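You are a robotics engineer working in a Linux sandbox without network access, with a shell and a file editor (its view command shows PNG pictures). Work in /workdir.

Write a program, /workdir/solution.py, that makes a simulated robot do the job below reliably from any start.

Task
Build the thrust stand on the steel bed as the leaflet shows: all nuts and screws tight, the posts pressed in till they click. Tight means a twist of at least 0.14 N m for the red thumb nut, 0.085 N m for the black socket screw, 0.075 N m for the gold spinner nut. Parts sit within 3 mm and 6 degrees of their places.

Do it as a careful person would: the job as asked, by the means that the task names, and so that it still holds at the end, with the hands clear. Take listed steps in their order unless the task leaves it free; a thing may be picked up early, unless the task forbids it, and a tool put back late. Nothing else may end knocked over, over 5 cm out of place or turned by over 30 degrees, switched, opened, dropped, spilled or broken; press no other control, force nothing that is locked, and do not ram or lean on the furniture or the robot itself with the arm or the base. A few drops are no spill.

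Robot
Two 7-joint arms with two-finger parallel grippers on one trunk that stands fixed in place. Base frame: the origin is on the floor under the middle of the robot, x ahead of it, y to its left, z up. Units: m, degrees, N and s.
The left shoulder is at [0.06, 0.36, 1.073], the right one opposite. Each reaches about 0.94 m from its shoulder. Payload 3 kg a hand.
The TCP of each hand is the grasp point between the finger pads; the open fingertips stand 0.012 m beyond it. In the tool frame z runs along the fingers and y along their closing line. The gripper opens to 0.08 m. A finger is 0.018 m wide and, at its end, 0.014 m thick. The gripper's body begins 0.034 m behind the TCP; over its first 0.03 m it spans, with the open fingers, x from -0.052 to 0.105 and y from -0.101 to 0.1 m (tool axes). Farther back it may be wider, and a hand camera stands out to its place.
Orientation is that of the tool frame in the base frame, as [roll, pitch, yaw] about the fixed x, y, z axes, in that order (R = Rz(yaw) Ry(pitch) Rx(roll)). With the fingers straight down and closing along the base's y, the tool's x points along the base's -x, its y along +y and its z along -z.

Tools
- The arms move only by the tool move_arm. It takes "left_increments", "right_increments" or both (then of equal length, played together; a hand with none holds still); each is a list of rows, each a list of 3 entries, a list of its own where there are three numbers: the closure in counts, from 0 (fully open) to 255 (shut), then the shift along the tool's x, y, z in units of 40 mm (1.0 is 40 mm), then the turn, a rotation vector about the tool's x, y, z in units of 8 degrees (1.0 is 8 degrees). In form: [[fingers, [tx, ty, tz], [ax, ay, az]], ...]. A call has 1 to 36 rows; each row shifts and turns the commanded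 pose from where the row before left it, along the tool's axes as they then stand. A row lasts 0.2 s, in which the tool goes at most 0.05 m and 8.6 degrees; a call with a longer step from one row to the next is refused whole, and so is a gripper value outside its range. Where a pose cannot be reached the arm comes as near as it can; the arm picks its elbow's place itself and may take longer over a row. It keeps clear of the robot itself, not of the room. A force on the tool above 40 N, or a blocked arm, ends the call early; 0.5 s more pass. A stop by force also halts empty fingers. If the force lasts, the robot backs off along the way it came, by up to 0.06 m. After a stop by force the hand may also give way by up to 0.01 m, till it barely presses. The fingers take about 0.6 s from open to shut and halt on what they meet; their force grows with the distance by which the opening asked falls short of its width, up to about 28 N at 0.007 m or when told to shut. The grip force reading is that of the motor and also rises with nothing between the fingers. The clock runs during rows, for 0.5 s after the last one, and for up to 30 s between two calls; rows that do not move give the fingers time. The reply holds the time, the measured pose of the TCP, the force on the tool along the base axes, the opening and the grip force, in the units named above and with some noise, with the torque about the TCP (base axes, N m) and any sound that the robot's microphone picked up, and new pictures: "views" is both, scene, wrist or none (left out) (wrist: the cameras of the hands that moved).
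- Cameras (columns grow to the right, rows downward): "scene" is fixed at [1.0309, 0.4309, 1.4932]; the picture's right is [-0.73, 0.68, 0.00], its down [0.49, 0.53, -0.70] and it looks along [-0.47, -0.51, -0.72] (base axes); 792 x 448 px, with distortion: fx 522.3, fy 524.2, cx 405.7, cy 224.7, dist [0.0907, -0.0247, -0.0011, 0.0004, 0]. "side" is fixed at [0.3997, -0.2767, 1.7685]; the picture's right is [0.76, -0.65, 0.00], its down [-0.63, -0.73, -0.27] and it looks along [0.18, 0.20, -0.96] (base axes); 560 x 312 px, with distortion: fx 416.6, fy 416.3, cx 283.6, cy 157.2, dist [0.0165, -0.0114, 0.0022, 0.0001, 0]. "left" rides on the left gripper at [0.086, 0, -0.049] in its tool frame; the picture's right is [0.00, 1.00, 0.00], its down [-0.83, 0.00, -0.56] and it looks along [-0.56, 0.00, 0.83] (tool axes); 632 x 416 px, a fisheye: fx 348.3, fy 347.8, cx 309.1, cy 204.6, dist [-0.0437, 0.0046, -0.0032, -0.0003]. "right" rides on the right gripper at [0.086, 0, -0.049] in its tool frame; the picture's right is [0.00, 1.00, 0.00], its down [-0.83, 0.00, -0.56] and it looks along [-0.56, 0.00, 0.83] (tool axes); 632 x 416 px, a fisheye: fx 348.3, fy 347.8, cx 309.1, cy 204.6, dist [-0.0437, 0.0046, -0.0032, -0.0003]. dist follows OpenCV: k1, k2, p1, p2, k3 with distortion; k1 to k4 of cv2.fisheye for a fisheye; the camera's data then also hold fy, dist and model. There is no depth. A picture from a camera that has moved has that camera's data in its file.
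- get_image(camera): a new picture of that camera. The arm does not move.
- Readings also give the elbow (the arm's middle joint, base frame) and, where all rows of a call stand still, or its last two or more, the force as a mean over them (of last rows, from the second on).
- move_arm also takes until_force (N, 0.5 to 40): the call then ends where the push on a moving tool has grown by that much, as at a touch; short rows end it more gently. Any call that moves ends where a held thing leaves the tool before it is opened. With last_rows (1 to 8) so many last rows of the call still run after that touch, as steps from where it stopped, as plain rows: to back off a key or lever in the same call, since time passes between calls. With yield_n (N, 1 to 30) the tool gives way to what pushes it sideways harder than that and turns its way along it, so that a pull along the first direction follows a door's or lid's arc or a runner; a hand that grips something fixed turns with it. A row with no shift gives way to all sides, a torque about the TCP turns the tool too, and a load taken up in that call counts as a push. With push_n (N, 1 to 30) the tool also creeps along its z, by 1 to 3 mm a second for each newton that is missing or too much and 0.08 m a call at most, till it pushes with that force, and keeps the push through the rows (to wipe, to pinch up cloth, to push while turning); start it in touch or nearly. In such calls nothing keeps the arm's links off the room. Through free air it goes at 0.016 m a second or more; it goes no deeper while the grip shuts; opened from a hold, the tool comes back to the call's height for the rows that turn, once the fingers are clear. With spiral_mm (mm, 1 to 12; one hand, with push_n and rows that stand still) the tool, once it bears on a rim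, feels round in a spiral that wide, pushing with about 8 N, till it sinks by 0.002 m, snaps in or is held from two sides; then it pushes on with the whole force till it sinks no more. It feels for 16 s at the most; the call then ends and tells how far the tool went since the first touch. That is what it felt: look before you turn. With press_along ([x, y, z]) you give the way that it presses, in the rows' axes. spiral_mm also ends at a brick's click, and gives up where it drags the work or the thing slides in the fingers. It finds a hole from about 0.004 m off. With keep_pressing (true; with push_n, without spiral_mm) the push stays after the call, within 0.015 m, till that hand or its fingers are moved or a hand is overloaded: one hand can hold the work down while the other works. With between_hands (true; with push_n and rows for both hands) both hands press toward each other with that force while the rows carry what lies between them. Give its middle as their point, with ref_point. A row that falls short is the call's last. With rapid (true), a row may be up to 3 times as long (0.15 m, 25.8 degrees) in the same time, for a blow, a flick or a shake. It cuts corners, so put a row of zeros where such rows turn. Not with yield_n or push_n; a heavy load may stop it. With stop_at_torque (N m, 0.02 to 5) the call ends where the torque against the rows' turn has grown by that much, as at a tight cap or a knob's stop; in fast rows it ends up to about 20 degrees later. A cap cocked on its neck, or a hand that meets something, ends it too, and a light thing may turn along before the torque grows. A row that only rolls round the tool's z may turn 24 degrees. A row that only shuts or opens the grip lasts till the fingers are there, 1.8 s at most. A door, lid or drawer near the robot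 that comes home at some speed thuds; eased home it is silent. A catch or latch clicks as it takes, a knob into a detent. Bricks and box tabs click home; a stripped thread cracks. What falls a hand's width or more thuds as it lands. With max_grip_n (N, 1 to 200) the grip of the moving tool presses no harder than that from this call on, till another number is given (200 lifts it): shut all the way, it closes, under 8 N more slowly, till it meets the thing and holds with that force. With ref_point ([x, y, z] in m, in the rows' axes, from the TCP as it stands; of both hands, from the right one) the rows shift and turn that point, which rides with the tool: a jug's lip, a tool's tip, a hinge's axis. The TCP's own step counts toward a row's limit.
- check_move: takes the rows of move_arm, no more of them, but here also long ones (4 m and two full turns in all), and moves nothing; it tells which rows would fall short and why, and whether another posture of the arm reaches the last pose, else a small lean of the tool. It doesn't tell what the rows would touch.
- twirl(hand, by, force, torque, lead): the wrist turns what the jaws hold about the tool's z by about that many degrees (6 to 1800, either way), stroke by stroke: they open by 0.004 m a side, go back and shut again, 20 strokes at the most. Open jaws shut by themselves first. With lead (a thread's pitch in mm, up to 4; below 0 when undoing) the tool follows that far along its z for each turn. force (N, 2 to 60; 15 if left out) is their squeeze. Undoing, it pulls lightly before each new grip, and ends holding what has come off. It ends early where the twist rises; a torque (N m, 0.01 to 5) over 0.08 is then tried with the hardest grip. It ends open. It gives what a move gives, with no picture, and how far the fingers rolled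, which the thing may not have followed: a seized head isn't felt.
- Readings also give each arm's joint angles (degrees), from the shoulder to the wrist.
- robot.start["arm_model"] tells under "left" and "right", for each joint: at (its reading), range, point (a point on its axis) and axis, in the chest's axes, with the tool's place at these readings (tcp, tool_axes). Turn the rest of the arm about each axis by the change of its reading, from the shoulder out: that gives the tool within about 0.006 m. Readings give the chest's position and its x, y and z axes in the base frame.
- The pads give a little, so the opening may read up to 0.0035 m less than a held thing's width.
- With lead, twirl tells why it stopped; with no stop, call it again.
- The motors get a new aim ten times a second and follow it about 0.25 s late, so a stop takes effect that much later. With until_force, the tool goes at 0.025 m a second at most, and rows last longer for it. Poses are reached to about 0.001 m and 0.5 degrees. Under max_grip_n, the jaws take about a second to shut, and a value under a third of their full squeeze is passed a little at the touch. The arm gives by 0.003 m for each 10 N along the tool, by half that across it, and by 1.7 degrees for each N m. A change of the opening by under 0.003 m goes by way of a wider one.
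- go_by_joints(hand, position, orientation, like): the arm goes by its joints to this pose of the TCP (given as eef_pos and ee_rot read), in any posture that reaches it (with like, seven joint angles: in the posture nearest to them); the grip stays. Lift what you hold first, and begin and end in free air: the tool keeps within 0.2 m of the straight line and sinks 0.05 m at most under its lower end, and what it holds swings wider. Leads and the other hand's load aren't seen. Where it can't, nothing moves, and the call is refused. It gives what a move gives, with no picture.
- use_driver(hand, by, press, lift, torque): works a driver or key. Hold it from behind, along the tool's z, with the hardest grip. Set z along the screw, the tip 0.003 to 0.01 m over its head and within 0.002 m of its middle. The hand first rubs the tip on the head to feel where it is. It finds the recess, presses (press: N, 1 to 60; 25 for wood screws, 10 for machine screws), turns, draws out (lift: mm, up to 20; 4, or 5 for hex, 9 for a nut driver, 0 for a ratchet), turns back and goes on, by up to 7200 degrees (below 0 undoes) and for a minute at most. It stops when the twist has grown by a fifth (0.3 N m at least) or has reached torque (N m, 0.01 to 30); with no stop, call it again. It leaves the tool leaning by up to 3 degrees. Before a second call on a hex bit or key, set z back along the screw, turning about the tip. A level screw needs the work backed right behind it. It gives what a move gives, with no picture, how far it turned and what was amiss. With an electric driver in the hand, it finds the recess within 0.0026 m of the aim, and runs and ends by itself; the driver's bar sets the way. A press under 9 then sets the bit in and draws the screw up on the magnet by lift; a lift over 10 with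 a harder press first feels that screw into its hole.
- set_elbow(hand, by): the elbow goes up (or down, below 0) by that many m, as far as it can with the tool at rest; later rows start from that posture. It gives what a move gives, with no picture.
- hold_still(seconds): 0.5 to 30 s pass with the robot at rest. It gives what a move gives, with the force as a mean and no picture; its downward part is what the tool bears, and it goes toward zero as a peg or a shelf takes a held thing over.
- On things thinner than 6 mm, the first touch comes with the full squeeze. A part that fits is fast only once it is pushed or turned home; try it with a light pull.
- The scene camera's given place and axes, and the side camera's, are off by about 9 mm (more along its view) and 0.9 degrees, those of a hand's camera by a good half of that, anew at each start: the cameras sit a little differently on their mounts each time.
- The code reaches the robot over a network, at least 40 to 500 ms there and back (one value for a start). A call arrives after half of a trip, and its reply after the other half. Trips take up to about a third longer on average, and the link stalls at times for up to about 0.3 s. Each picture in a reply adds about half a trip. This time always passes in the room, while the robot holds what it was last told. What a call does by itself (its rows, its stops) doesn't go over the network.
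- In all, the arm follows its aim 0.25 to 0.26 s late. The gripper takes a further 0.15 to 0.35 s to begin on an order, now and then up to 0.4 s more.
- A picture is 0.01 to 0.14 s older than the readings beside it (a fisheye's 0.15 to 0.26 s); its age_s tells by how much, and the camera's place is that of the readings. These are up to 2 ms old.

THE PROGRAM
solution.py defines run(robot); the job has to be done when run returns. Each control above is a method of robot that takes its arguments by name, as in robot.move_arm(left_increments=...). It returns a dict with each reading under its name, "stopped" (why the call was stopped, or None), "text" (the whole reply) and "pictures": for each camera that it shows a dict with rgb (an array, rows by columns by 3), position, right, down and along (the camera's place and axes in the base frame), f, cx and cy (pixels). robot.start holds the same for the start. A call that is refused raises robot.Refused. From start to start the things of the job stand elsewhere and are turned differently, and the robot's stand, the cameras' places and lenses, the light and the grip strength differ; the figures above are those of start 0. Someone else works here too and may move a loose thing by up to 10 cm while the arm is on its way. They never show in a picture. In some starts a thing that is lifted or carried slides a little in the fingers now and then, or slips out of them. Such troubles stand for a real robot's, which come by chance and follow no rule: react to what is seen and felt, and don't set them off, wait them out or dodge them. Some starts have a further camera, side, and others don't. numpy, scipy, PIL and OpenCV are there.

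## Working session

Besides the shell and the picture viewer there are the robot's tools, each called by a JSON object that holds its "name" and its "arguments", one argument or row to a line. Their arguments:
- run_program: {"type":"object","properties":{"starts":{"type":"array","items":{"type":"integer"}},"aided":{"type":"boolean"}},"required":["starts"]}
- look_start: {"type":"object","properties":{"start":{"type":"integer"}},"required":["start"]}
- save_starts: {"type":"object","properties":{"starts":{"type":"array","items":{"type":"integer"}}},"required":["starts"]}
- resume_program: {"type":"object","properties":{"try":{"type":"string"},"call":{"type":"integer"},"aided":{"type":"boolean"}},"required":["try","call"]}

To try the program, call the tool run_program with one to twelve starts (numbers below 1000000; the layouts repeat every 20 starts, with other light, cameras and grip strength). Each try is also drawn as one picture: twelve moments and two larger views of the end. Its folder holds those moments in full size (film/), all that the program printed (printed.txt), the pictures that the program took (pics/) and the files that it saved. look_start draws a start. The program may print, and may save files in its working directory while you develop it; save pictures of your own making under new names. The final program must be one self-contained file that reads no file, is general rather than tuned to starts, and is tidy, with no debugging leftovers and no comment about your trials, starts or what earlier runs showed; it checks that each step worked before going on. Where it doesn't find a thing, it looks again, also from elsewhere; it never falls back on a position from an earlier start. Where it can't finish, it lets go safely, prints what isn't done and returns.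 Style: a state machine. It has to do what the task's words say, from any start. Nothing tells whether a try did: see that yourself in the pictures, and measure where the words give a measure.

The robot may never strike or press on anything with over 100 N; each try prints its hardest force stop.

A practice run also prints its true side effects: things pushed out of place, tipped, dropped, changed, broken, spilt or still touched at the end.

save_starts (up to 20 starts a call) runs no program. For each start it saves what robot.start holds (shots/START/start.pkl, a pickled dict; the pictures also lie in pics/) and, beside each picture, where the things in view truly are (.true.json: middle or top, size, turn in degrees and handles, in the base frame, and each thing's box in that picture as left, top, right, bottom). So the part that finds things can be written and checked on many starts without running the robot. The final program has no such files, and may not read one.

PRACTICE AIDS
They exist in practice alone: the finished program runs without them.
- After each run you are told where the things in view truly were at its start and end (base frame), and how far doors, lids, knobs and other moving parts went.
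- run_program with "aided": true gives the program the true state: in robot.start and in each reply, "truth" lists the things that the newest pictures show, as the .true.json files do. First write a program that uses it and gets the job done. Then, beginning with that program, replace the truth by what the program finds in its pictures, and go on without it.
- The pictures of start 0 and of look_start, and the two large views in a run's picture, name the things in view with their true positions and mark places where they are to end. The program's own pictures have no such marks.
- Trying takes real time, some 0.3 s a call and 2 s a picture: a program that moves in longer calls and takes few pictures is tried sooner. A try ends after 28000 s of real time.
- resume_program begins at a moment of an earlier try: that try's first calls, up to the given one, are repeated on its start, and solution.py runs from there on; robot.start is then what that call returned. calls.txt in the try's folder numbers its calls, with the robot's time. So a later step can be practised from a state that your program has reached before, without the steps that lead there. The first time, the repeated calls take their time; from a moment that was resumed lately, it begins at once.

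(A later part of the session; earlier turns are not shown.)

```bash
cd /workdir/dev; cat p6_plan.py; sed -n 1,330p p7_job.py
```

```text
# --------------------------------------------------------------------------
# Planning: poses that are in reach and clear of everything, and ways to them
# --------------------------------------------------------------------------

PAD_MIDDLE = (0, 4)
PAD_SPOTS = (PAD_MIDDLE, (2.5, 4), (-2.5, 4), (0, 7), (5.5, 5), (-5.5, 5), (0, 9.5),
             (4, 8), (-4, 8), (6.5, 9.5), (-6.5, 9.5))
TILTS = range(-45, 46, 5)
ROLLS = (0, 5, -5, 10, -10)
LIFT_TO_SPARE = 0.09
SWIVELS = np.arange(-45, 46, 15)


@dataclass
class Grasp:
    approach: np.ndarray  # pose of the thing in the tool frame before the fingers shut
    hold: np.ndarray      # the same once the pads have lined it up
    contact: np.ndarray   # where the pads touch it, in the tool frame
    width: float
    opening: float        # of the fingers before and after


def link_gaps(bench, hand, joints, skip=None):
    """How far each of the arm's links stays from the wall and the things, for rows of joint angles."""
    links = hand.arm.links(joints)
    return np.minimum(bench.wall_gap(links), bench.relief(skip).headroom(links, Relief.WIDE))


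def strains(bench, hand, tools, opening, skip=None):
    """A cost for each tool pose: small with room to spare, infinite if it can't be taken."""
    _, firsts, copies = np.unique(tools.reshape(-1, 16).round(4) + 0.0, axis=0,
                                  return_index=True, return_inverse=True)
    tools, relief = tools[firsts], bench.relief(skip)
    costs = np.zeros(len(tools))

    def charge(chosen, room, least, ample, weight=1):
        costs[chosen] += np.where(room < least, np.inf, weight * ramp(room, ample, least))
        return np.flatnonzero(np.isfinite(costs))

    alive = np.arange(len(tools))
    for shape, margin, least in ((fingers(opening), Relief.TIGHT, 0.9 * MM), (HAND, Relief.FAIR, 4 * MM)):
        alive = charge(alive, bench.wall_gap(apply_each(tools[alive], shape.corners)), 1.5 * MM, 15 * MM, 3)
        points = apply_each(tools[alive], shape.cloud)
        costs[alive] += 1.5 * (relief.headroom(points, margin + 1) < least)
        alive = charge(alive, relief.headroom(points, margin), least, 2 * least)
    for lift in (0, LIFT_TO_SPARE):
        if len(alive):
            joints, room = hand.arm.solve(raised(tools[alive], lift))
            costs[alive] += 0.05 * np.abs(joints[:, 6] - hand.joints[6])
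            charge(alive, link_gaps(bench, hand, joints, skip).min(1), 4 * MM, 30 * MM, 2)
            alive = charge(alive, room, 3, 18)
    return costs[copies.ravel()]


def easiest(bench, hand, tools, opening, extra=0.0, skip=None):
    """The index of the best of some tool poses, or None."""
    tools = np.asarray(tools)
    costs = strains(bench, hand, tools, opening, skip) + extra
    return int(costs.argmin()) if np.isfinite(costs.min()) else None


def grip_frames(thing):
    """For each grip width, the tool frames that close on the thing with a level closing line."""
    down = -thing.pose[:3, 2] if lean_of(thing.pose) < 20 else -UP
    lines = [thing.pose[:3, :3] @ turn("z", yaw)[:3, 0] for _, yaw, _ in thing.kind.grips]
    most_slope = min(0.35, min(abs(line @ down) for line in lines) + 0.05)
    frames = {}
    for (point, _, width), line in zip(thing.kind.grips, lines):
        for side in (line, -line) if abs(line @ down) < most_slope else ():
            frame = shift(*apply(thing.pose, np.array(point) * MM))
            across = unit(np.cross(side, down))
            frame[:3, :3] = np.stack([across, side, np.cross(across, side)], 1)
            frames.setdefault(width * MM, []).append(frame)
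    return frames


def plan_grasp(bench, hand, thing, goals, goal_costs, end_on=False):
    """The best grasp that can be had both where the thing is and at one of the goals;
    with end_on, only one that has the thing's axis along the tool's."""
    groups = []
    for rank, (width, frames) in enumerate(grip_frames(thing).items()):
        for roll, tilt, (x, z), spare in itertools.product(ROLLS, TILTS, PAD_SPOTS, (16, 8)):
            if end_on and (roll or tilt or x or lean_of(thing.pose) > 20):
                continue
            if not roll or (thing.kind.shape.radius < 20 * MM and tilt <= 30 and spare == 8):
                cost = 3 * rank + abs(roll) + abs(tilt) / 8 + math.dist((x, z), PAD_MIDDLE) / 4 + 2 * (spare < 16)
                groups.append((cost, width, np.array(frames), roll, tilt, np.array([x, 0, z]) * MM, spare * MM))
    best_cost, best = np.inf, None
    for cost, width, frames, roll, tilt, contact, spare in sorted(groups, key=lambda group: group[0]):
        if cost > best_cost - 0.5:
            break
        opening = min(FULL_OPENING, width + spare)
        stance = turn("y", -tilt) @ shift(*-contact)
        tools, holds = frames @ turn("x", roll) @ stance, inverse(frames @ stance) @ thing.pose
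        costs = cost + strains(bench, hand, tools, opening, thing)
        alive = [index for index in np.flatnonzero(costs < best_cost)
                 if HAND.depth(apply(holds[index], thing.kind.shape.probes)).min() > 1.5 * MM]
        if alive:
            placing = (goals[None] @ inverse(holds[alive])[:, None]).reshape(-1, 4, 4)
            placing = strains(bench, hand, placing, opening, thing).reshape(len(alive), -1)
            costs = costs[alive] + (placing + goal_costs).min(1)
            if costs.min() < best_cost:
                best_cost, index = costs.min(), alive[costs.argmin()]
                best = Grasp(inverse(tools[index]) @ thing.pose, holds[index], contact, width, opening)
    return best


def plan_view(bench, hand, target, reach, yaw, tilt):
    """A tool pose from which the camera looks at a point, about as asked, or None."""
    options = list(itertools.product((1, 1.25, 1.6), range(-180, 180, 15), range(-30, 31, 10)))
    costs = np.array([8 * (farther - 1) + abs(aside) / 25 + abs(more) / 12 for farther, aside, more in options])
    tools = np.array([pointing_down(target, yaw + aside, tilt + more)
                      @ shift(*(-farther * reach * CAMERA_SIGHT - CAMERA_ON_TOOL))
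                      for farther, aside, more in options])
    for chosen in (costs < 2, costs < 5, costs < np.inf):
        index = easiest(bench, hand, tools[chosen], FULL_OPENING, costs[chosen])
        if index is not None:
            return tools[chosen][index]
    return None


def plan_way(bench, hand, goal):
    """Poses that lead up and across, over everything in the way, to above a goal."""
    ends, _ = hand.arm.solve([hand.aim, goal])
    ends[0] = hand.joints + wrap(ends[0] - hand.joints, 2 * math.pi)
    count = math.ceil(max(np.degrees(np.abs(ends[1] - ends[0]).max()) / 7, distance(hand.aim, goal) / 0.03))
    tools, _, _ = hand.arm.forward(np.linspace(*ends, max(count, 1) + 1))
    tools[0], tools[-1] = hand.aim, goal
    asked = FULL_OPENING * (1 - hand.closure / SHUT)
    cloud = [HAND.cloud[::3], fingers(hand.opening).probes]
    cloud.append(apply(hand.hold, hand.load.kind.shape.probes) if hand.load else fingers(asked).probes)
    cloud = np.vstack(cloud)
    tools[:, 1, 3] += np.maximum(0, 15 * MM - bench.wall_gap(apply_each(tools, cloud)))
    points = apply_each(tools, cloud)
    room = np.minimum(bench.relief().headroom(points, Relief.WIDE) - (0.03 if hand.load else 0.02),
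                      points[..., 2].min(1) - bench.height - 0.06)
    heights = np.pad(tools[:, 2, 3] - room, 1, "edge")
    heights = np.max([heights[:-2], heights[1:-1], heights[2:], np.linspace(*tools[[0, -1], 2, 3], len(tools))], 0)
    tools[:, 2, 3] = np.minimum(np.maximum.accumulate(heights), np.maximum.accumulate(heights[::-1])[::-1])
    return [raised(hand.aim, tools[0, 2, 3] - hand.aim[2, 3]), *tools, raised(goal, tools[-1, 2, 3] - goal[2, 3])]


def plan_posture(bench, hand, way):
    """Joint angles to take at the start of a way so that the elbow stays clear
    and ends upright, or None if the present ones will do."""
    others, room = hand.arm.solve([way[0]] * len(SWIVELS), SWIVELS)
    passed = hand.arm.trace(np.vstack([hand.joints, others[room > 3]]), way)
    gaps = np.min([link_gaps(bench, hand, joints) for joints in passed], 0)
    costs = (3 * ramp(gaps, 45 * MM, 5 * MM).sum(1) + 2 * ramp(hand.arm.room(passed).min(0), 3, -15)
             + np.abs(np.degrees(passed[-1, :, 2])) / 30)
    costs[1:] += 1
    return passed[0, costs.argmin()] if costs.argmin() else None


def travel(bench, hand, goal):
    if distance(hand.aim, goal) < 8 * MM and angle_between(hand.aim, goal) < 4:
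        hand.follow([goal])
        return
    way, stride = plan_way(bench, hand, goal), 0.035 if hand.load else 0.045
    off_wall = max(0, 40 * MM - bench.wall_gap(apply(way[0], HAND.corners)))
    free_air = shift(0, off_wall, 40 * MM) @ way[0]
    posture = plan_posture(bench, hand, [free_air, *way, goal])
    if posture is not None:
        hand.follow([way[0], free_air], stride)
        hand.take_posture(free_air, posture)
        way = plan_way(bench, hand, goal)
    hand.follow(way, stride)
    if distance(hand.pose, way[-1]) > 6 * MM or angle_between(hand.pose, way[-1]) > 4:
        clear = bench.height + 0.26 + (hand.load.kind.shape.radius if hand.load else 0)
        above = raised(way[-1], max(0, clear - way[-1][2, 3]))
        hand.aim = hand.pose
        hand.rise(max(0, clear - hand.pose[2, 3]))
        hand.take_posture(above, hand.arm.solve([above])[0][0])
    if distance(hand.aim, goal) > 0.1 * MM:
        hand.follow([goal], stride)


# --------------------------------------------------------------------------
# The job, as the leaflet shows it
# --------------------------------------------------------------------------

@dataclass(eq=False)
class Step:
    """One part and its place. Lengths are in millimetres."""
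    part: str
    base: str
    place: tuple          # in the frame of the base
    entry: float          # height over the place at which the part meets its guide
    loose: float = 0.0    # height at which it is let go, before it is fastened
    lean: float = 0.0     # degrees by which it is set leaning
    lead: float = 0.0     # pitch of a nut that the fingers turn
    torque: float = 0.0   # twist that tightens it, with a margin
    push: float = 0.0     # force that presses it home

    @property
    def perches(self):
        """Whether the part would fall off if it were let go before its first turns."""
        return self.entry - self.loose < 2

    @property
    def thread(self):
        """Degrees by which a nut turns from loose to tight."""
        return 360 * self.loose / self.lead


DRIVER_HOME = Step("driver", "driver stand", (0, 0, 4), 40)
DRIVER_ASIDE = Step("driver", "driver stand", (-92, 0, 3), 11, lean=4)
LEAFLET_STEPS = (
    Step("spacer", "bed", (np.mean(STUDS), 0, 0), 46),
    Step("load cell", "bed", (0, 0, 12), 34),
    *(Step("thumb nut", "bed", (x, 0, 34), 12, loose=6.5, lead=1.0, torque=0.2) for x in STUDS),
    Step("motor", "load cell", (0, 0, 14), 8),
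    *(Step("screw", "load cell", (x, 0, 16), 12, loose=5, torque=0.13) for x in sorted(SCREW_HOLES)),
    DRIVER_HOME,
    Step("propeller", "load cell", (0, 0, 48), 14),
    Step("spinner nut", "load cell", (0, 0, 57), 5.5, loose=4.5, lead=0.8, torque=0.12),
    *(Step("post", "bed", (x, y, -8), 8, loose=1.7, push=20) for x, y in GUARD_SPOTS),
    Step("guard ring", "bed", (0, 0, 55.5), 12, loose=4.5),
)
*POST_STEPS, RING_STEP = GUARD_STEPS = LEAFLET_STEPS[-4:]
SCREW_STEPS = [step for step in LEAFLET_STEPS if step.part == "screw"]
LOOSE_PARTS = ("guard ring", "load cell", "motor", "spacer", "propeller", "thumb nut", "spinner nut", "screw")
PEG_HEIGHT = 13 * MM
SPARE_HOLE_LEAN = 11

FIRST_LOOKS = ((0.5, -0.25), (0.5, 0.0), (0.6, -0.2), (0.5, -0.4))
PARKING = {"left": pointing_down((0.30, 0.62, 1.15)), "right": pointing_down((0.48, -0.34, 1.12))}
SURVEY_LOOKS = ((-0.1, -0.22, -25), (-0.1, 0.0, -25), (-0.1, 0.24, -25),
                (0.1, 0.24, -10), (0.1, 0.0, -10), (0.1, -0.22, -10))
CALIBRATION_LOOKS = ((0.2, -90, 0), (0.15, -90, -25), (0.2, 0, 15), (0.2, 0, -30),
                     (0.15, 90, -25), (0.2, 90, 0), (0.18, 170, -15))
MOUNT_DOUBT = spread(5, 5, 7, 0.6, 0.6, 0.6)
HOVER = 70 * MM
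MOST_SETBACKS = 12


class State(enum.Enum):
    PREPARE = enum.auto()
    SURVEY = enum.auto()
    NEXT_STEP = enum.auto()
    LOCATE = enum.auto()
    GRIP = enum.auto()
    STAGE = enum.auto()
    DRIVE = enum.auto()
    CARRY = enum.auto()
    SET_IN = enum.auto()
    CHECK = enum.auto()
    TWIRL = enum.auto()
    PRESS = enum.auto()
    RECOVER = enum.auto()
    INSPECT = enum.auto()
    GIVE_UP = enum.auto()
    DONE = enum.auto()


class Builder:
    """The state machine. Each state is the method of its name and returns the next state."""

    def __init__(self, robot):
        self.right, self.left = Hand(robot, "right"), Hand(robot, "left")
        self.hand = self.right
        self.bench = Bench()
        self.first_view = None
        self.surveyed = False
        self.step = self.thing = self.goal = None
        self.agenda = list(LEAFLET_STEPS)
        self.seated = {}       # step -> the thing that sits at its place
        self.fastened = set()
        self.done = set()
        self.turned = 0.0      # degrees by which the present nut has been turned on
        self.setbacks = 0

    def run(self):
        state = State.PREPARE
        while state is not State.DONE:
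            try:
                state = getattr(self, state.name.lower())()
            except Trouble as trouble:
                print(f"Setback: {trouble}.")
                if isinstance(trouble, Dropped):
                    self.lose(self.hand.load, apply(self.hand.pose @ self.hand.hold, self.hand.load.kind.shape.centre))
                    self.hand.load = None
                self.setbacks += 1
                state = State.RECOVER
            if self.setbacks > MOST_SETBACKS and state is not State.DONE:
                state = State.GIVE_UP

    # ---- Looking -----------------------------------------------------------

    def look_at(self, target, reach, yaw=0.0, tilt=0.0):
        """A list with one view of the point, or with none if the hand can't get there."""
        tool = plan_view(self.bench, self.right, target, reach, yaw, tilt)
        if tool is None:
            return []
        self.right.ask_opening(FULL_OPENING)
        travel(self.bench, self.right, tool)
        return [self.right.look()]

    def look_twice_at(self, target, reach):
        yaw = wrap(yaw_of(self.right.aim) - 180)
        return self.look_at(target, reach, yaw, -10) + self.look_at(target, reach, yaw - math.copysign(90, yaw - 30), 0)

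    def look_round(self, yaw=0.0):
        middle = self.bench.named("bed")[0].centre
        return [view for x, y, tilt in SURVEY_LOOKS
                for view in self.look_at((middle[0] + x, middle[1] + y, self.bench.height), 0.3, yaw, tilt)]

    def find_loose_parts(self, views):
        """Gives a pose to each loose part that has none yet and shows in the views."""
        bench = self.bench
        for name in LOOSE_PARTS:
            missing = [thing for thing in bench.named(name) if thing.pose is None]
            support = PEG_HEIGHT * (name == "propeller")
            fits = bench.detect(KINDS[name], views, bench.area(), support, count=6 * len(missing)) if missing else []
            for thing in missing:
                score, pose = best_of([fit for fit in fits if bench.overlap(thing.kind.shape, fit[1]) < 2 * MM])
                thing.pose = pose if score > SURE_MERIT else None

    def calibrate(self, views, reaches, marks_only=False):
        """Fits the camera's mount and the bed together; what else is known moves with the bed."""
        bed = self.bench.named("bed")[0]
        pose = refine(BED, bed.pose, views, bed.pose, spread(10, 10, 5, yaw=2), self.bench.blockers(bed),
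                      reaches, marks_only, MOUNT_DOUBT)
        correction = pose @ inverse(bed.pose)
        for thing in self.bench.known():
            thing.pose = correction @ thing.pose
        self.bench.height = pose[2, 3] - 10 * MM

    def track(self, views):
        """Keeps the places of the bed and the holders under the hand up to date."""
        hand = self.hand
        held = [(hand.load.kind.shape, hand.pose @ hand.hold)] if hand.load else []
        for base in self.bench.known():
            below = np.hypot(*(base.centre - hand.pose[:3, 3])[:2]) < base.kind.shape.radius
            if views and below and base.kind.name in ("bed", "rack", "driver stand"):
                self.bench.track(base, views, held)

    def measure(self, thing):
        """Takes the place of a part on which others are to sit."""
        views = self.look_twice_at(apply(thing.pose, (0, 0, 0.02)), 0.15)
        self.track(views)
        shape, blockers = thing.kind.shape, self.bench.blockers(thing)
        level = flat(*thing.pose[:2, 3], self.bench.height + 22 * MM, yaw_of(thing.pose))
        score, pose = settle_on(thing.kind, level, views, blockers, 3) if views else (0, None)
        if score < LEAST_MERIT:
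            raise Trouble(f"the {thing.kind.name} can't be seen in its place")
        thing.pose = refine(shape, pose, views, pose, spread(0.5, 0.5, yaw=0.3), blockers, (1.5, 1, 1), True)

    def holders(self, kind):
        """Poses in which a thing of a kind would stand in a holder or sit on its guide."""
        poses = []
        if kind.name == "post":
            poses += [rack.pose @ shift(x * MM, 0, 6 * MM) for rack in self.bench.named("rack") for x in RACK_HOLES]
        if kind.name == "driver":
            poses += self.seats(DRIVER_HOME) + self.seats(DRIVER_ASIDE)
        elif self.step and self.step.part == kind.name:
            poses += [raised(self.place(self.step), height * MM) for height in np.arange(0, self.step.entry + 5, 5)]
        taken = [thing.pose for thing in self.bench.known() if thing.kind is kind]
        return [pose for pose in poses if all(distance(pose, other) > 8 * MM for other in taken)]

    def fit_in_holder(self, kind, pose, views, skip=None):
        lean = min(8.0, 0.4 / kind.shape.radius)
        yaw = lean * (kind.period > 0)
        return fit_within(kind.shape, pose, views, self.bench.blockers(skip), kind.shape.centre * (1, 1, 0),
                          spread(0, 0, 3, lean / 2, lean / 2, yaw), spread(0.6, 0.6, 2, lean / 2, lean / 2, yaw))

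    def candidates(self, kind, views, area, guesses=()):
        """(merit, pose) pairs for the ways in which a thing may lie in an area, best first:
        in a holder, flat on something or, failing that, propped against something."""
        bench, shape = self.bench, kind.shape
        fits = [self.fit_in_holder(kind, pose, nearest_views(pose[:3, 3] + shape.centre, views) or views)
                for pose in self.holders(kind) if common_area(area, area_round(pose[:3, 3], 5 * MM))]
        supports = [(0.0, common_area(area, bench.area()))]
        for name, height in (("bed", 10 * MM), ("propeller stand", PEG_HEIGHT), ("load cell", 44 * MM)):
            for below in bench.named(name):
                if below.pose is not None and (name != "load cell" or below in self.seated.values()):
                    corners = apply(below.pose, below.kind.shape.corners)
                    supports.append((height, common_area(area, zip(corners.min(0), corners.max(0)))))
        for falls, count in ((kind.rests, 4), (kind.propped_rests, 1)):
            found = [fit for (height, part), fall in itertools.product(supports, falls) if part
                     for fit in bench.detect(kind, views, part, height, fall, count)]
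            likeliest = [pose for _, pose in sorted(found, key=lambda fit: -fit[0])[:4]]
            fits += found + [bench.fit_propped(kind, pose, views) for pose in likeliest + list(guesses)]
            if best_of(fits)[0] > SURE_MERIT:
                break
        return sorted(fits, key=lambda fit: -fit[0])

    def examine(self, thing, pose):
        """Looks closely at a spot where the thing may be; gives the best merit and pose."""
        middle = apply(pose, thing.kind.shape.centre)
        thing.pose = pose
        try:
            views = self.look_twice_at(middle, 0.13 + 0.7 * thing.kind.shape.radius)
        finally:
            thing.pose = None
        return best_of(self.candidates(thing.kind, views, area_round(middle, 20 * MM), [pose]) if views else [])

    def seek(self, thing, nearby):
        """The pose of a lost thing, near where it was last or anywhere on the bench, or None."""
        if nearby:
            views = self.look_twice_at((*thing.last_seen[:2], self.bench.height + 20 * MM), 0.27)
            area = area_round(thing.last_seen, 0.13)
        else:
            views, area = self.look_round(yaw=(0, 45, -45)[int(self.setbacks) % 3]), self.bench.area()
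        examined = []
        for score, pose in self.candidates(thing.kind, views, area) if views else ():
            middle = apply(pose, thing.kind.shape.centre)
            if score < LEAST_MERIT / 2 or len(examined) == 3:
                break
            if all(np.linalg.norm(middle - other) > 20 * MM for other in examined):
                examined.append(middle)
                score, pose = self.examine(thing, pose)
                if score > SURE_MERIT - 0.015 * self.setbacks:
                    return pose
        return None

    def look_at_load(self):
        """Brings the pose of the held thing up to date; tells how far it has shifted."""
        hand, shape = self.hand, self.hand.load.kind.shape
        view = hand.look()
        score, pose = fit_in_fingers(shape, hand.pose @ hand.hold, view, hand.grasp.contact)
        before = hand.hold
        if score > LEAST_MERIT:
            hand.hold = inverse(hand.pose) @ pose
        self.track([view])
        return np.linalg.norm(apply(hand.hold, shape.corners) - apply(before, shape.corners), axis=1).max()

    # ---- Places ------------------------------------------------------------

    def place(self, step):
        return self.bench.named(step.base)[0].pose @ shift(*(np.array(step.place) * MM))

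    def seats(self, step, yaw=0.0):
        """The ways in which a part that has been set in may have come to rest."""
        place = self.place(step) @ turn("z", yaw)
        if step.lead:
            return [raised(place, height * MM) for height in np.arange(0, step.entry + 1, 5)]
        if step.lean:
            return [place] + [place @ turn("z", side) @ turn("y", SPARE_HOLE_LEAN) @ turn("z", -side)
                              for side in range(0, 360, 30)]
        return [raised(place, step.loose / 3 * MM)]

    def goals(self):
        """The poses in which the present part may be set in, and their costs."""
        step, period = self.step, self.thing.kind.period
        yaws = np.arange(0, 360, period or 7.5)
        rest = raised(self.place(step), step.loose * MM) @ turn("x", step.lean)
        costs = 10.0 * (np.abs(wrap(yaws)) > 10) * (step.part == "driver")
        return np.array([rest @ turn("z", yaw) for yaw in yaws]), costs

    def sits(self, step, pose, height_mm):
        """Whether a pose is at the step's place, or no more than so high over it."""
        relative, kind = inverse(self.place(step)) @ pose, KINDS[step.part]
        turned = abs(wrap(yaw_of(relative), kind.period)) if kind.period else 0.0
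        heights = apply(relative, kind.shape.corners)[:, 2] - kind.shape.corners[:, 2]
        return (np.hypot(*relative[:2, 3]) < 2.5 * MM and turned < 5 and lean_of(relative) < 10 + 2 * step.lean
                and -5 * MM < heights.mean() < height_mm * MM and heights.max() < (height_mm + 2) * MM)

    def is_in(self, pose):
        """Whether the present part is far enough in to be fastened, or to stay."""
        step = self.step
        return self.sits(step, pose, step.entry + 1.5 if step.lead or step in GUARD_STEPS else step.loose + 2.5)

    def posts_are_fast(self):
        """Whether as many clicks hold as there are posts in the bed."""
        return self.right.clicks + self.left.clicks >= sum(step in self.seated for step in POST_STEPS)

    def is_threaded(self, step):
        """Whether a nut or screw was last known to be some way along its thread."""
        return step.torque and self.sits(step, self.seated[step].pose, step.loose - 1.5)

    def staging_goals(self, hand):
        """Poses on a free spot of the mat in which the present part can be set down, and their costs."""
        thing, bench = self.thing, self.bench
        kind, relief = thing.kind, bench.relief(thing)
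        free = cv2.distanceTransform(np.uint8(relief.layers[0] < bench.height + MM), cv2.DIST_L2, 5) * relief.CELL
        (front, back), (right, left) = bench.mat
        inset = kind.shape.radius + 20 * MM
        spots = np.mgrid[front + inset:back - inset:0.01, right + 0.12:left - inset:0.01].reshape(2, -1).T
        merits = np.minimum(free[tuple(relief.cells(spots).T)], inset + 40 * MM)
        for reaching in {hand, self.right}:
            span = np.linalg.norm(spots - reaching.arm.points[0, :2], axis=1)
            merits -= np.maximum(0, np.abs(span - 0.55) - 0.13) + 0.01 * np.abs(span - 0.55)
        rests = [(0, resting(kind.shape))]
        if thing.pose is not None and lean_of(thing.pose) > 30:
            leans = [lean for lean in (-kind.rights_itself, kind.rights_itself) if lean]
            rests += [(3, resting(kind.shape, *fall)) for lean in leans for fall in ((lean, 0), (0, lean))]
            rests += [(20, resting(kind.shape, *fall)) for fall in kind.falls[:1] if lean_of(thing.pose) > 150 > max(fall)]
        options = list(itertools.product(rests, range(0, 360, 15)))
        spot = spots[merits.argmax()]
        return (np.array([flat(*spot, bench.height, yaw) @ rest for (_, rest), yaw in options]),
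                np.array([float(cost) for (cost, _), _ in options]))

    def driver_is_in_the_way(self):
        driver = self.bench.named("driver")[0]
        return (self.thing is not driver and driver.pose is not None and self.sits(DRIVER_HOME, driver.pose, 5)
                and distance(driver.pose, self.thing.pose) < 0.14)

    def plan_driver_detour(self):
        """Has the driver wait in a spare hole of its stand till the present step is done."""
        self.agenda.insert(self.agenda.index(self.step), replace(DRIVER_ASIDE))
        if DRIVER_HOME in self.done:
            self.done.remove(DRIVER_HOME)
            self.agenda.remove(DRIVER_HOME)
            self.agenda.insert(self.agenda.index(self.step) + 1, DRIVER_HOME)
```

```bash
cd /workdir/dev; sed -n 330,790p p7_job.py
```

```text
            self.agenda.insert(self.agenda.index(self.step) + 1, DRIVER_HOME)

    # ---- Handling ----------------------------------------------------------

    def lose(self, thing, last_seen):
        thing.pose, thing.last_seen = None, last_seen
        self.seated = {step: other for step, other in self.seated.items() if other is not thing}

    def park(self, hand):
        travel(self.bench, hand, PARKING[hand.side])

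    def come_down_to(self, tool):
        """Brings the open fingers down round something, from above it."""
        hand = self.hand
        touched = hand.lower(hand.aim[2, 3] - tool[2, 3] - 25 * MM)
        if not touched:
            hand.home_in(raised(tool, 25 * MM))
            touched = hand.lower(hand.pose[2, 3] - tool[2, 3])
        return not touched or hand.pose[2, 3] - tool[2, 3] < 1.5 * MM

    def pick_up(self, grasp):
        """Grips the present part from above and lifts it."""
        hand, thing = self.hand, self.thing
        tool = thing.pose @ inverse(grasp.approach)
        self.lose(thing, thing.centre)
        if not self.come_down_to(tool):
            raise Trouble(f"the fingers met something on their way to the {thing.kind.name}")
        hand.set_opening(0)
        if not -4.5 * MM < hand.opening - grasp.width < 3 * MM or hand.opening < 2 * MM:
            hand.set_opening(grasp.opening)
            raise Trouble(f"the fingers did not get the {thing.kind.name}")
        x, _, z = apply(inverse(hand.pose) @ tool, grasp.contact) - grasp.contact
        hand.load, hand.grasp, hand.hold = thing, grasp, shift(x, 0, z) @ grasp.hold
        if not hand.pull_up(45 * MM):
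            hand.let_go(grasp.opening)
            raise Trouble(f"the {thing.kind.name} does not come free")

    def carry_over(self, goals, costs, height):
        """Takes the load to above the best of the goals, and tells which that is."""
        hand = self.hand
        tools = goals @ inverse(hand.hold)
        index = easiest(self.bench, hand, tools, hand.grasp.opening, costs)
        if index is None:
            index = easiest(self.bench, hand, raised(tools, 4 * MM), hand.opening + 4 * MM, costs)
        if index is not None:
            travel(self.bench, hand, raised(tools[index], height))
            return goals[index]
        return None

    def put_aside(self):
        """Sets the load down on a free spot of the mat."""
        hand, thing = self.hand, self.hand.load
        goal = self.carry_over(*self.staging_goals(hand), 50 * MM)
        hand.lower(56 * MM if goal is not None else hand.pose[2, 3] - self.bench.height, stride=3 * MM)
        self.lose(thing, apply(hand.pose @ hand.hold, thing.kind.shape.centre))
        hand.let_go(hand.grasp.opening)
        hand.rise(HOVER)

    def holds_end_on(self):
        """Whether the load's axis lies along the tool's, as it must to be turned."""
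        return lean_of(self.hand.hold) > 177 and np.hypot(*self.hand.hold[:2, 3]) < 3 * MM

    def turn_nut(self):
        """Turns the nut between the fingers on, for as long as one call lasts.
        Fingers that slip round it are asked for less of a margin."""
        hand, step = self.hand, self.step
        slipping = self.turned > 1.4 * step.thread
        self.turned += hand.twirl(1800, step.lead, step.torque * (0.82 if slipping else 1))
        if "rose to the torque" in hand.stop:
            self.fastened.add(step)
        elif slipping or hand.stop:
            self.setbacks += 1.5

    def turn_screw(self, step, tip):
        """Drives the screw under the tip; tells whether the twist has stopped it."""
        hand = self.hand
        for _ in range(12):
            hand.work_driver(3600, step.torque)
            if hand.stop or np.hypot(*apply(inverse(self.place(step)) @ hand.pose, tip)[:2]) > 3.5 * MM:
                break
            self.seated[step].pose = raised(self.place(step), step.loose / 2 * MM)
            upright = pointing_down(apply(hand.pose, tip), yaw_of(hand.pose) - 180) @ shift(*-tip)
            hand.follow([upright])
            hand.home_in(upright, tip)
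        return "twist" in hand.stop

    def feel_in(self, height, guided):
        """Takes the load down its guide; height() tells how far it has yet to go."""
        hand, step = self.hand, self.step
        hand.lower(height() + 2 * MM, stride=2 * MM)
        if height() > max(guided - 2.5 * MM, 2 * MM):
            hand.push_down(step.push or 7, spiral_mm=min(6, 3 + self.setbacks))
        elif step.push:
            hand.push_down(step.push, ARM_SPLAY)
        before = guided - 0.5 * MM
        while 1.5 * MM < height() < before - 2 * MM:
            before = height()
            hand.push_down(step.push or 6)

    def after_seating(self, pose):
        """Notes that the present part sits at its place, and tells what it needs next."""
        step, thing = self.step, self.thing
        thing.pose, self.seated[step] = pose, thing
        if step.lead:
            slack = 4.5 if self.turned > 0.6 * step.thread else 2
            if not (step in self.fastened and self.sits(step, pose, slack)):
                return State.TWIRL
        if step in GUARD_STEPS and self.setbacks < MOST_SETBACKS - 2:
            if not (self.posts_are_fast() and self.sits(step, pose, 2.5)):
                return State.PRESS
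        if step.part == "driver":
            self.seated.pop(step)
            if step is DRIVER_HOME and not self.fastened.issuperset(SCREW_STEPS):
                return State.NEXT_STEP
        self.done.add(step)
        return State.NEXT_STEP

    # ---- The states --------------------------------------------------------

    def prepare(self):
        """Clears the left arm away and finds the bed."""
        self.bench = Bench()
        self.park(self.left)
        for x, y in FIRST_LOOKS:
            self.right.ask_opening(FULL_OPENING)
            travel(self.bench, self.right, pointing_down((x, y, 1.15), 0, -15) @ shift(*-CAMERA_ON_TOOL))
            self.first_view = self.right.look()
            views = [self.first_view]
            score, pose = best_of(self.bench.detect(KINDS["bed"], views, area_round((0.62, -0.2), 0.4, 0.55)))
            if pose is not None:
                score, _ = fit_within(BED, pose, views, (), BED.centre, spread(4, 4, 16), spread(5, 5, 8, 1, 1, 1))
            if score > SURE_MERIT:
                self.bench.add("bed", pose)
                self.bench.find_mat(views)
                return State.SURVEY
        raise Trouble("the steel bed is not in sight")

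    def survey(self):
        """Finds everything on the bench, and how the hand's camera sits."""
        bench = self.bench
        bench.unseen_height = KINDS["driver"].shape.height + 15 * MM
        views = [self.first_view] + self.look_round()
        self.calibrate(views, (12, 10, 8, 6, 4, 3, 2, 1.5, 1))
        bench.find_mat(views)
        for name in ("leaflet", "driver stand", "rack"):
            score, pose = best_of(bench.detect(KINDS[name], views, bench.mat, count=8))
            if score < LEAST_MERIT:
                raise Trouble(f"the {name} is not in sight")
            bench.add(name, pose)
        bench.add("driver", bench.named("driver stand")[0].pose @ shift(z=4 * MM))
        for pose in self.holders(KINDS["post"]):
            bench.add("post", pose)
        bench.unseen_height = MOTOR.height
        bed = bench.named("bed")[0]
        close = [view for look in CALIBRATION_LOOKS for view in self.look_at(bed.pose[:3, 3], *look)]
        self.calibrate(views + close, (24, 20, 16, 12, 10, 8, 6, 4, 3, 2, 1.5, 1))
        self.calibrate(views + close, (2, 1.5, 1, 1), marks_only=True)
        if len(close) < 3 or merit(BED, bed.pose, close, bench.blockers(bed)) < SURE_MERIT:
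            raise Trouble("the views of the bed do not agree")
        bench.find_mat(views)
        for step in LEAFLET_STEPS:
            if step.part in LOOSE_PARTS:
                bench.add(step.part)
        self.find_loose_parts(views)
        for yaw in (60, -60):
            if len(bench.known()) < len(bench.things):
                self.find_loose_parts(self.look_round(yaw))
        for propeller in (thing for thing in bench.named("propeller") if thing.pose is not None):
            score, pose = best_of(bench.detect(KINDS["propeller stand"], views, area_round(propeller.centre, 0.04)))
            bench.add("propeller stand", pose if score > LEAST_MERIT / 2 else None)
        bench.unseen_height = 0.0
        self.surveyed = True
        return State.NEXT_STEP

    def next_step(self):
        waiting = [step for step in self.agenda if step not in self.done]
        if not waiting:
            return State.INSPECT
        step = waiting[0]
        if step is not self.step:
            if step.part == "motor":
                self.measure(self.bench.named(step.base)[0])
            if step is POST_STEPS[0]:
                self.right.clicks = self.left.clicks = 0
            self.step, self.setbacks = step, 0
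        if step in self.seated:
            self.thing = self.seated[step]
            return State.CHECK
        spare = [thing for thing in self.bench.named(step.part) if thing not in self.seated.values()]
        just_lost = [thing for thing in spare if thing.pose is None and thing.last_seen is not None]
        self.thing = (just_lost or sorted(spare, key=lambda thing: 999 if thing.pose is None else lean_of(thing.pose) // 20))[0]
        return State.LOCATE if self.thing.pose is None else State.GRIP

    def locate(self):
        """Searches for the present part: where it was last, then all over the bench."""
        thing, bench = self.thing, self.bench
        bench.unseen_height = thing.kind.shape.height + 5 * MM
        try:
            pose = None if thing.last_seen is None else self.seek(thing, nearby=True)
            pose = self.seek(thing, nearby=False) if pose is None else pose
        finally:
            bench.unseen_height = 0.0
        if pose is None:
            self.setbacks += 2
            raise Trouble(f"the {thing.kind.name} can't be found")
        thing.pose = pose
        return self.after_seating(pose) if self.is_in(pose) else State.NEXT_STEP

    def grip(self):
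        """Looks at the part once more from just above, and picks it up."""
        hand, thing = self.hand, self.thing
        for looks in itertools.count():
            grasp = plan_grasp(self.bench, hand, thing, *self.goals(), end_on=self.step.perches)
            if grasp is None:
                return State.STAGE
            hover = raised(thing.pose @ inverse(grasp.approach), HOVER)
            stays = distance(hand.aim, hover) < 8 * MM and angle_between(hand.aim, hover) < 30
            hand.ask_opening(grasp.opening)
            travel(self.bench, hand, hover)
            if looks > (0 if stays else 2):
                break
            views = [hand.look()]
            self.track(views)
            if thing.kind.shape.height > 50 * MM and lean_of(thing.pose) < 20:
                score, pose = self.fit_in_holder(thing.kind, thing.pose, views, thing)
            else:
                score, pose = settle_on(thing.kind, thing.pose, views, self.bench.blockers(thing), 4)
            if score < (LEAST_MERIT if self.setbacks else SURE_MERIT):
                self.lose(thing, thing.centre)
                raise Trouble(f"the {thing.kind.name} is no longer where it was")
            thing.pose = pose
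        self.pick_up(grasp)
        self.look_at_load()
        return State.DRIVE if self.step is DRIVER_HOME else State.CARRY

    def stage(self):
        """Moves a part that can't go straight to its place to a free spot, upright if it can."""
        if self.driver_is_in_the_way():
            self.plan_driver_detour()
            return State.NEXT_STEP
        self.setbacks += 1
        for hand in (self.right, self.left):
            grasp = plan_grasp(self.bench, hand, self.thing, *self.staging_goals(hand))
            if grasp is not None:
                break
        else:
            self.lose(self.thing, self.thing.centre)
            raise Trouble(f"no hand can get at the {self.step.part}")
        if hand is self.left:
            self.park(self.right)
        self.hand = hand
        hand.ask_opening(grasp.opening)
        travel(self.bench, hand, raised(self.thing.pose @ inverse(grasp.approach), HOVER))
        self.pick_up(grasp)
        self.put_aside()
        return State.RECOVER

    def drive(self):
        """Tightens the next loose screw with the driver that the hand holds."""
        hand = self.hand
        step = next((step for step in SCREW_STEPS if step not in self.fastened), None)
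        if step not in self.seated or lean_of(hand.hold) < 170:
            return State.CARRY

        def head():
            return apply(self.place(step), (0, 0, SCREW.height))

        def over_head(yaw):
            return pointing_down(head() + (step.loose + 4.5) * MM * UP, yaw) @ shift(*-hand.hold[:3, 3])

        yaws = range(0, 360, 15)
        index = easiest(self.bench, hand, [over_head(yaw) for yaw in yaws], hand.opening)
        if index is None:
            raise Trouble("the driver can't be brought over the screw")
        travel(self.bench, hand, raised(over_head(yaws[index]), 30 * MM))
        self.look_at_load()
        if lean_of(hand.hold) < 177.5:
            self.setbacks += 1
            return State.CARRY
        start, tip = over_head(yaws[index]), hand.hold[:3, 3]
        if not self.come_down_to(start):
            raise Trouble("the driver's tip met something over the screw")
        hand.home_in(start, tip)
        stopped = self.turn_screw(step, tip)
        if not stopped:
            hand.lower(20 * MM)
        depth = head()[2] - apply(hand.pose, tip)[2]
        hand.rise(40 * MM)
        if stopped and depth > 1.5 * MM:
            self.seated[step].pose = self.place(step)
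            self.fastened.add(step)
            return State.DRIVE
        if depth > 4 * MM and not self.is_threaded(step):
            self.lose(self.seated[step], head())
            self.done.discard(step)
            raise Trouble("the screw is no longer in its hole")
        raise Trouble("the screw is not tight yet")

    def carry(self):
        """Takes the part to above its place and sees how it sits in the fingers."""
        step = self.step
        for _ in range(3):
            goal = self.carry_over(*self.goals(), (step.entry - step.loose + 35) * MM)
            if goal is None:
                break
            self.goal = inverse(self.place(step)) @ goal
            if self.look_at_load() < 4 * MM:
                if self.holds_end_on() or not step.perches:
                    return State.SET_IN
                break
        self.put_aside()
        raise Trouble(f"the {step.part} has to be gripped anew")

    def set_in(self):
        """Lowers the part on to its guide, feels it in and lets go."""
        hand, step, centre = self.hand, self.step, self.thing.kind.shape.centre
        goal, guided = self.place(step) @ self.goal, (step.entry - step.loose) * MM
        tool = goal @ inverse(hand.hold)
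        start = raised(tool, guided + 3 * MM)

        def height():
            return (apply(hand.pose @ hand.hold, centre) - apply(goal, centre))[2]

        hand.follow([raised(tool, hand.aim[2, 3] - tool[2, 3])])
        if hand.lower(hand.aim[2, 3] - start[2, 3]) and height() > guided + 5 * MM:
            raise Trouble(f"the {step.part} touched something too early")
        hand.home_in(start, apply(hand.hold, centre * (1, 1, 0)))
        self.feel_in(height, guided)
        if height() > 2.5 * MM:
            self.look_at_load()
            if height() > max(2.5 * MM, 0.4 * guided):
                if self.setbacks % 4 == 3 and step.part != "driver":
                    hand.rise(guided + 10 * MM)
                    self.put_aside()
                raise Trouble(f"the {step.part} did not go in")
        self.thing.pose, self.seated[step], self.turned = goal, self.thing, 0.0
        if step.perches:
            hand.load = None
            self.turn_nut()
        hand.let_go(hand.grasp.opening)
        hand.rise(60 * MM)
        return State.CHECK

    def check(self):
        """Sees that the part sits at its place. A screw hardly shows on the
        black mount; it has been felt to go in, and the driver will feel it again."""
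        step, thing = self.step, self.thing
        over_it = np.hypot(*(self.hand.pose[:2, 3] - thing.centre[:2])) < thing.kind.shape.radius + 10 * MM
        for from_here in (True, False)[not over_it:]:
            views = [self.hand.look()] if from_here else self.look_twice_at(thing.centre, 0.13 + thing.kind.shape.radius)
            self.track(views)
            if step in SCREW_STEPS:
                return self.after_seating(thing.pose)
            seats = self.seats(step, yaw_of(inverse(self.place(step)) @ thing.pose))
            score, pose = best_of([self.fit_in_holder(thing.kind, seat, views, thing) for seat in seats if views])
            if score > SURE_MERIT - 0.08 and self.is_in(pose):
                return self.after_seating(pose)
        if self.is_threaded(step):
            self.setbacks += 1
            return self.after_seating(thing.pose)
        self.lose(thing, thing.centre)
        raise Trouble(f"the {step.part} is not seen at its place")

    def twirl(self):
        """Grips the nut anew and turns it on; one that has bound too high up is first backed off."""
        hand, step, nut = self.hand, self.step, self.thing
        place = self.place(step)
        spot = (*place[:2, 3], max(nut.pose[2, 3], place[2, 3]) + 15.5 * MM)
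        opening = (nut.kind.grips[0][2] + 12) * MM
        tools = [pointing_down(spot, yaw) for yaw in range(0, 360, 15)]
        index = easiest(self.bench, hand, tools, opening, skip=nut)
        if index is None:
            raise Trouble(f"the fingers can't get round the {step.part}")
        hand.ask_opening(opening)
        travel(self.bench, hand, raised(tools[index], 50 * MM))
        if not self.come_down_to(tools[index]):
            raise Trouble(f"the fingers met something on their way to the {step.part}")
        if step in self.fastened:
            self.fastened.remove(step)
            self.turned += hand.twirl(-300, step.lead, 2 * step.torque)
            self.setbacks += 2
        self.turn_nut()
        hand.set_opening(opening)
        hand.rise(50 * MM)
        return State.CHECK

    def press(self):
        """Presses on one post after the other with the shut fingers, through the
        ring if that is on, till all have clicked and the present part is down."""
        hand, thing = self.hand, self.thing
        is_down = self.sits(self.step, thing.pose, 2.5)
        top = POST.height + 4 * MM * (RING_STEP in self.seated)
        hand.ask_opening(0)
        for step in (step for step in reversed(POST_STEPS) if step in self.seated):
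            spot = apply(self.place(step), (0, 0, top)) + FINGERTIP_BEYOND * UP
            tools = [pointing_down(spot + 6 * MM * UP, yaw) for yaw in range(0, 360, 30)]
            index = easiest(self.bench, hand, raised(np.array(tools), 12 * MM * (not is_down)), 0)
            if index is None:
                raise Trouble("the fingers can't get at a post")
            travel(self.bench, hand, raised(tools[index], 25 * MM))
            self.come_down_to(raised(tools[index], -3 * MM))
            hand.push_down(min(28, 15 + 2 * self.setbacks), ARM_SPLAY)
            hand.rise(30 * MM)
            if is_down and self.posts_are_fast():
                break
        self.setbacks += 1
        self.look_at(thing.centre, 0.13 + thing.kind.shape.radius, wrap(yaw_of(hand.aim) - 180))
        return State.CHECK

    def recover(self):
        """Gets the hands clear and takes the job up again."""
        hand = self.hand
        if hand.pose[2, 3] < self.bench.height + 0.2:
            hand.rise(50 * MM)
        if hand is self.left:
            if hand.load:
                self.put_aside()
            self.park(hand)
            self.hand = self.right
        if not self.surveyed:
            return State.PREPARE
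        if self.hand.load:
            return State.DRIVE if self.step is DRIVER_HOME else State.CARRY
        return State.NEXT_STEP

    def inspect(self):
        """Takes a last look at the finished stand and clears the hand away."""
        views = self.look_twice_at(self.place(RING_STEP)[:3, 3], 0.22)
        self.track(views)
        faults = []
        for step, thing in self.seated.items():
            if step.part in ("propeller", "guard ring") and views:
                _, pose = self.fit_in_holder(thing.kind, thing.pose, views, thing)
                if not self.sits(step, pose, 3):
                    faults.append(f"the {step.part} is not quite at its place")
        self.park(self.right)
        if not self.posts_are_fast():
            faults.append("a post was not heard to click")
        print("Not done: " + "; ".join(faults) + "." if faults else "The thrust stand is built.")
        return State.DONE

    def give_up(self):
        """Lets go safely and tells what is not done."""
        for action in (self.put_aside,) * bool(self.hand.load) + (lambda: self.park(self.hand),):
            try:
                action()
            except Trouble as trouble:
                print(f"Setback: {trouble}.")
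        undone = [step.part for step in LEAFLET_STEPS
                  if step not in self.done or (step in SCREW_STEPS and step not in self.fastened)]
        print("Not done: " + ", ".join(undone) + ".")
        return State.DONE


def run(robot):
    Builder(robot).run()
```

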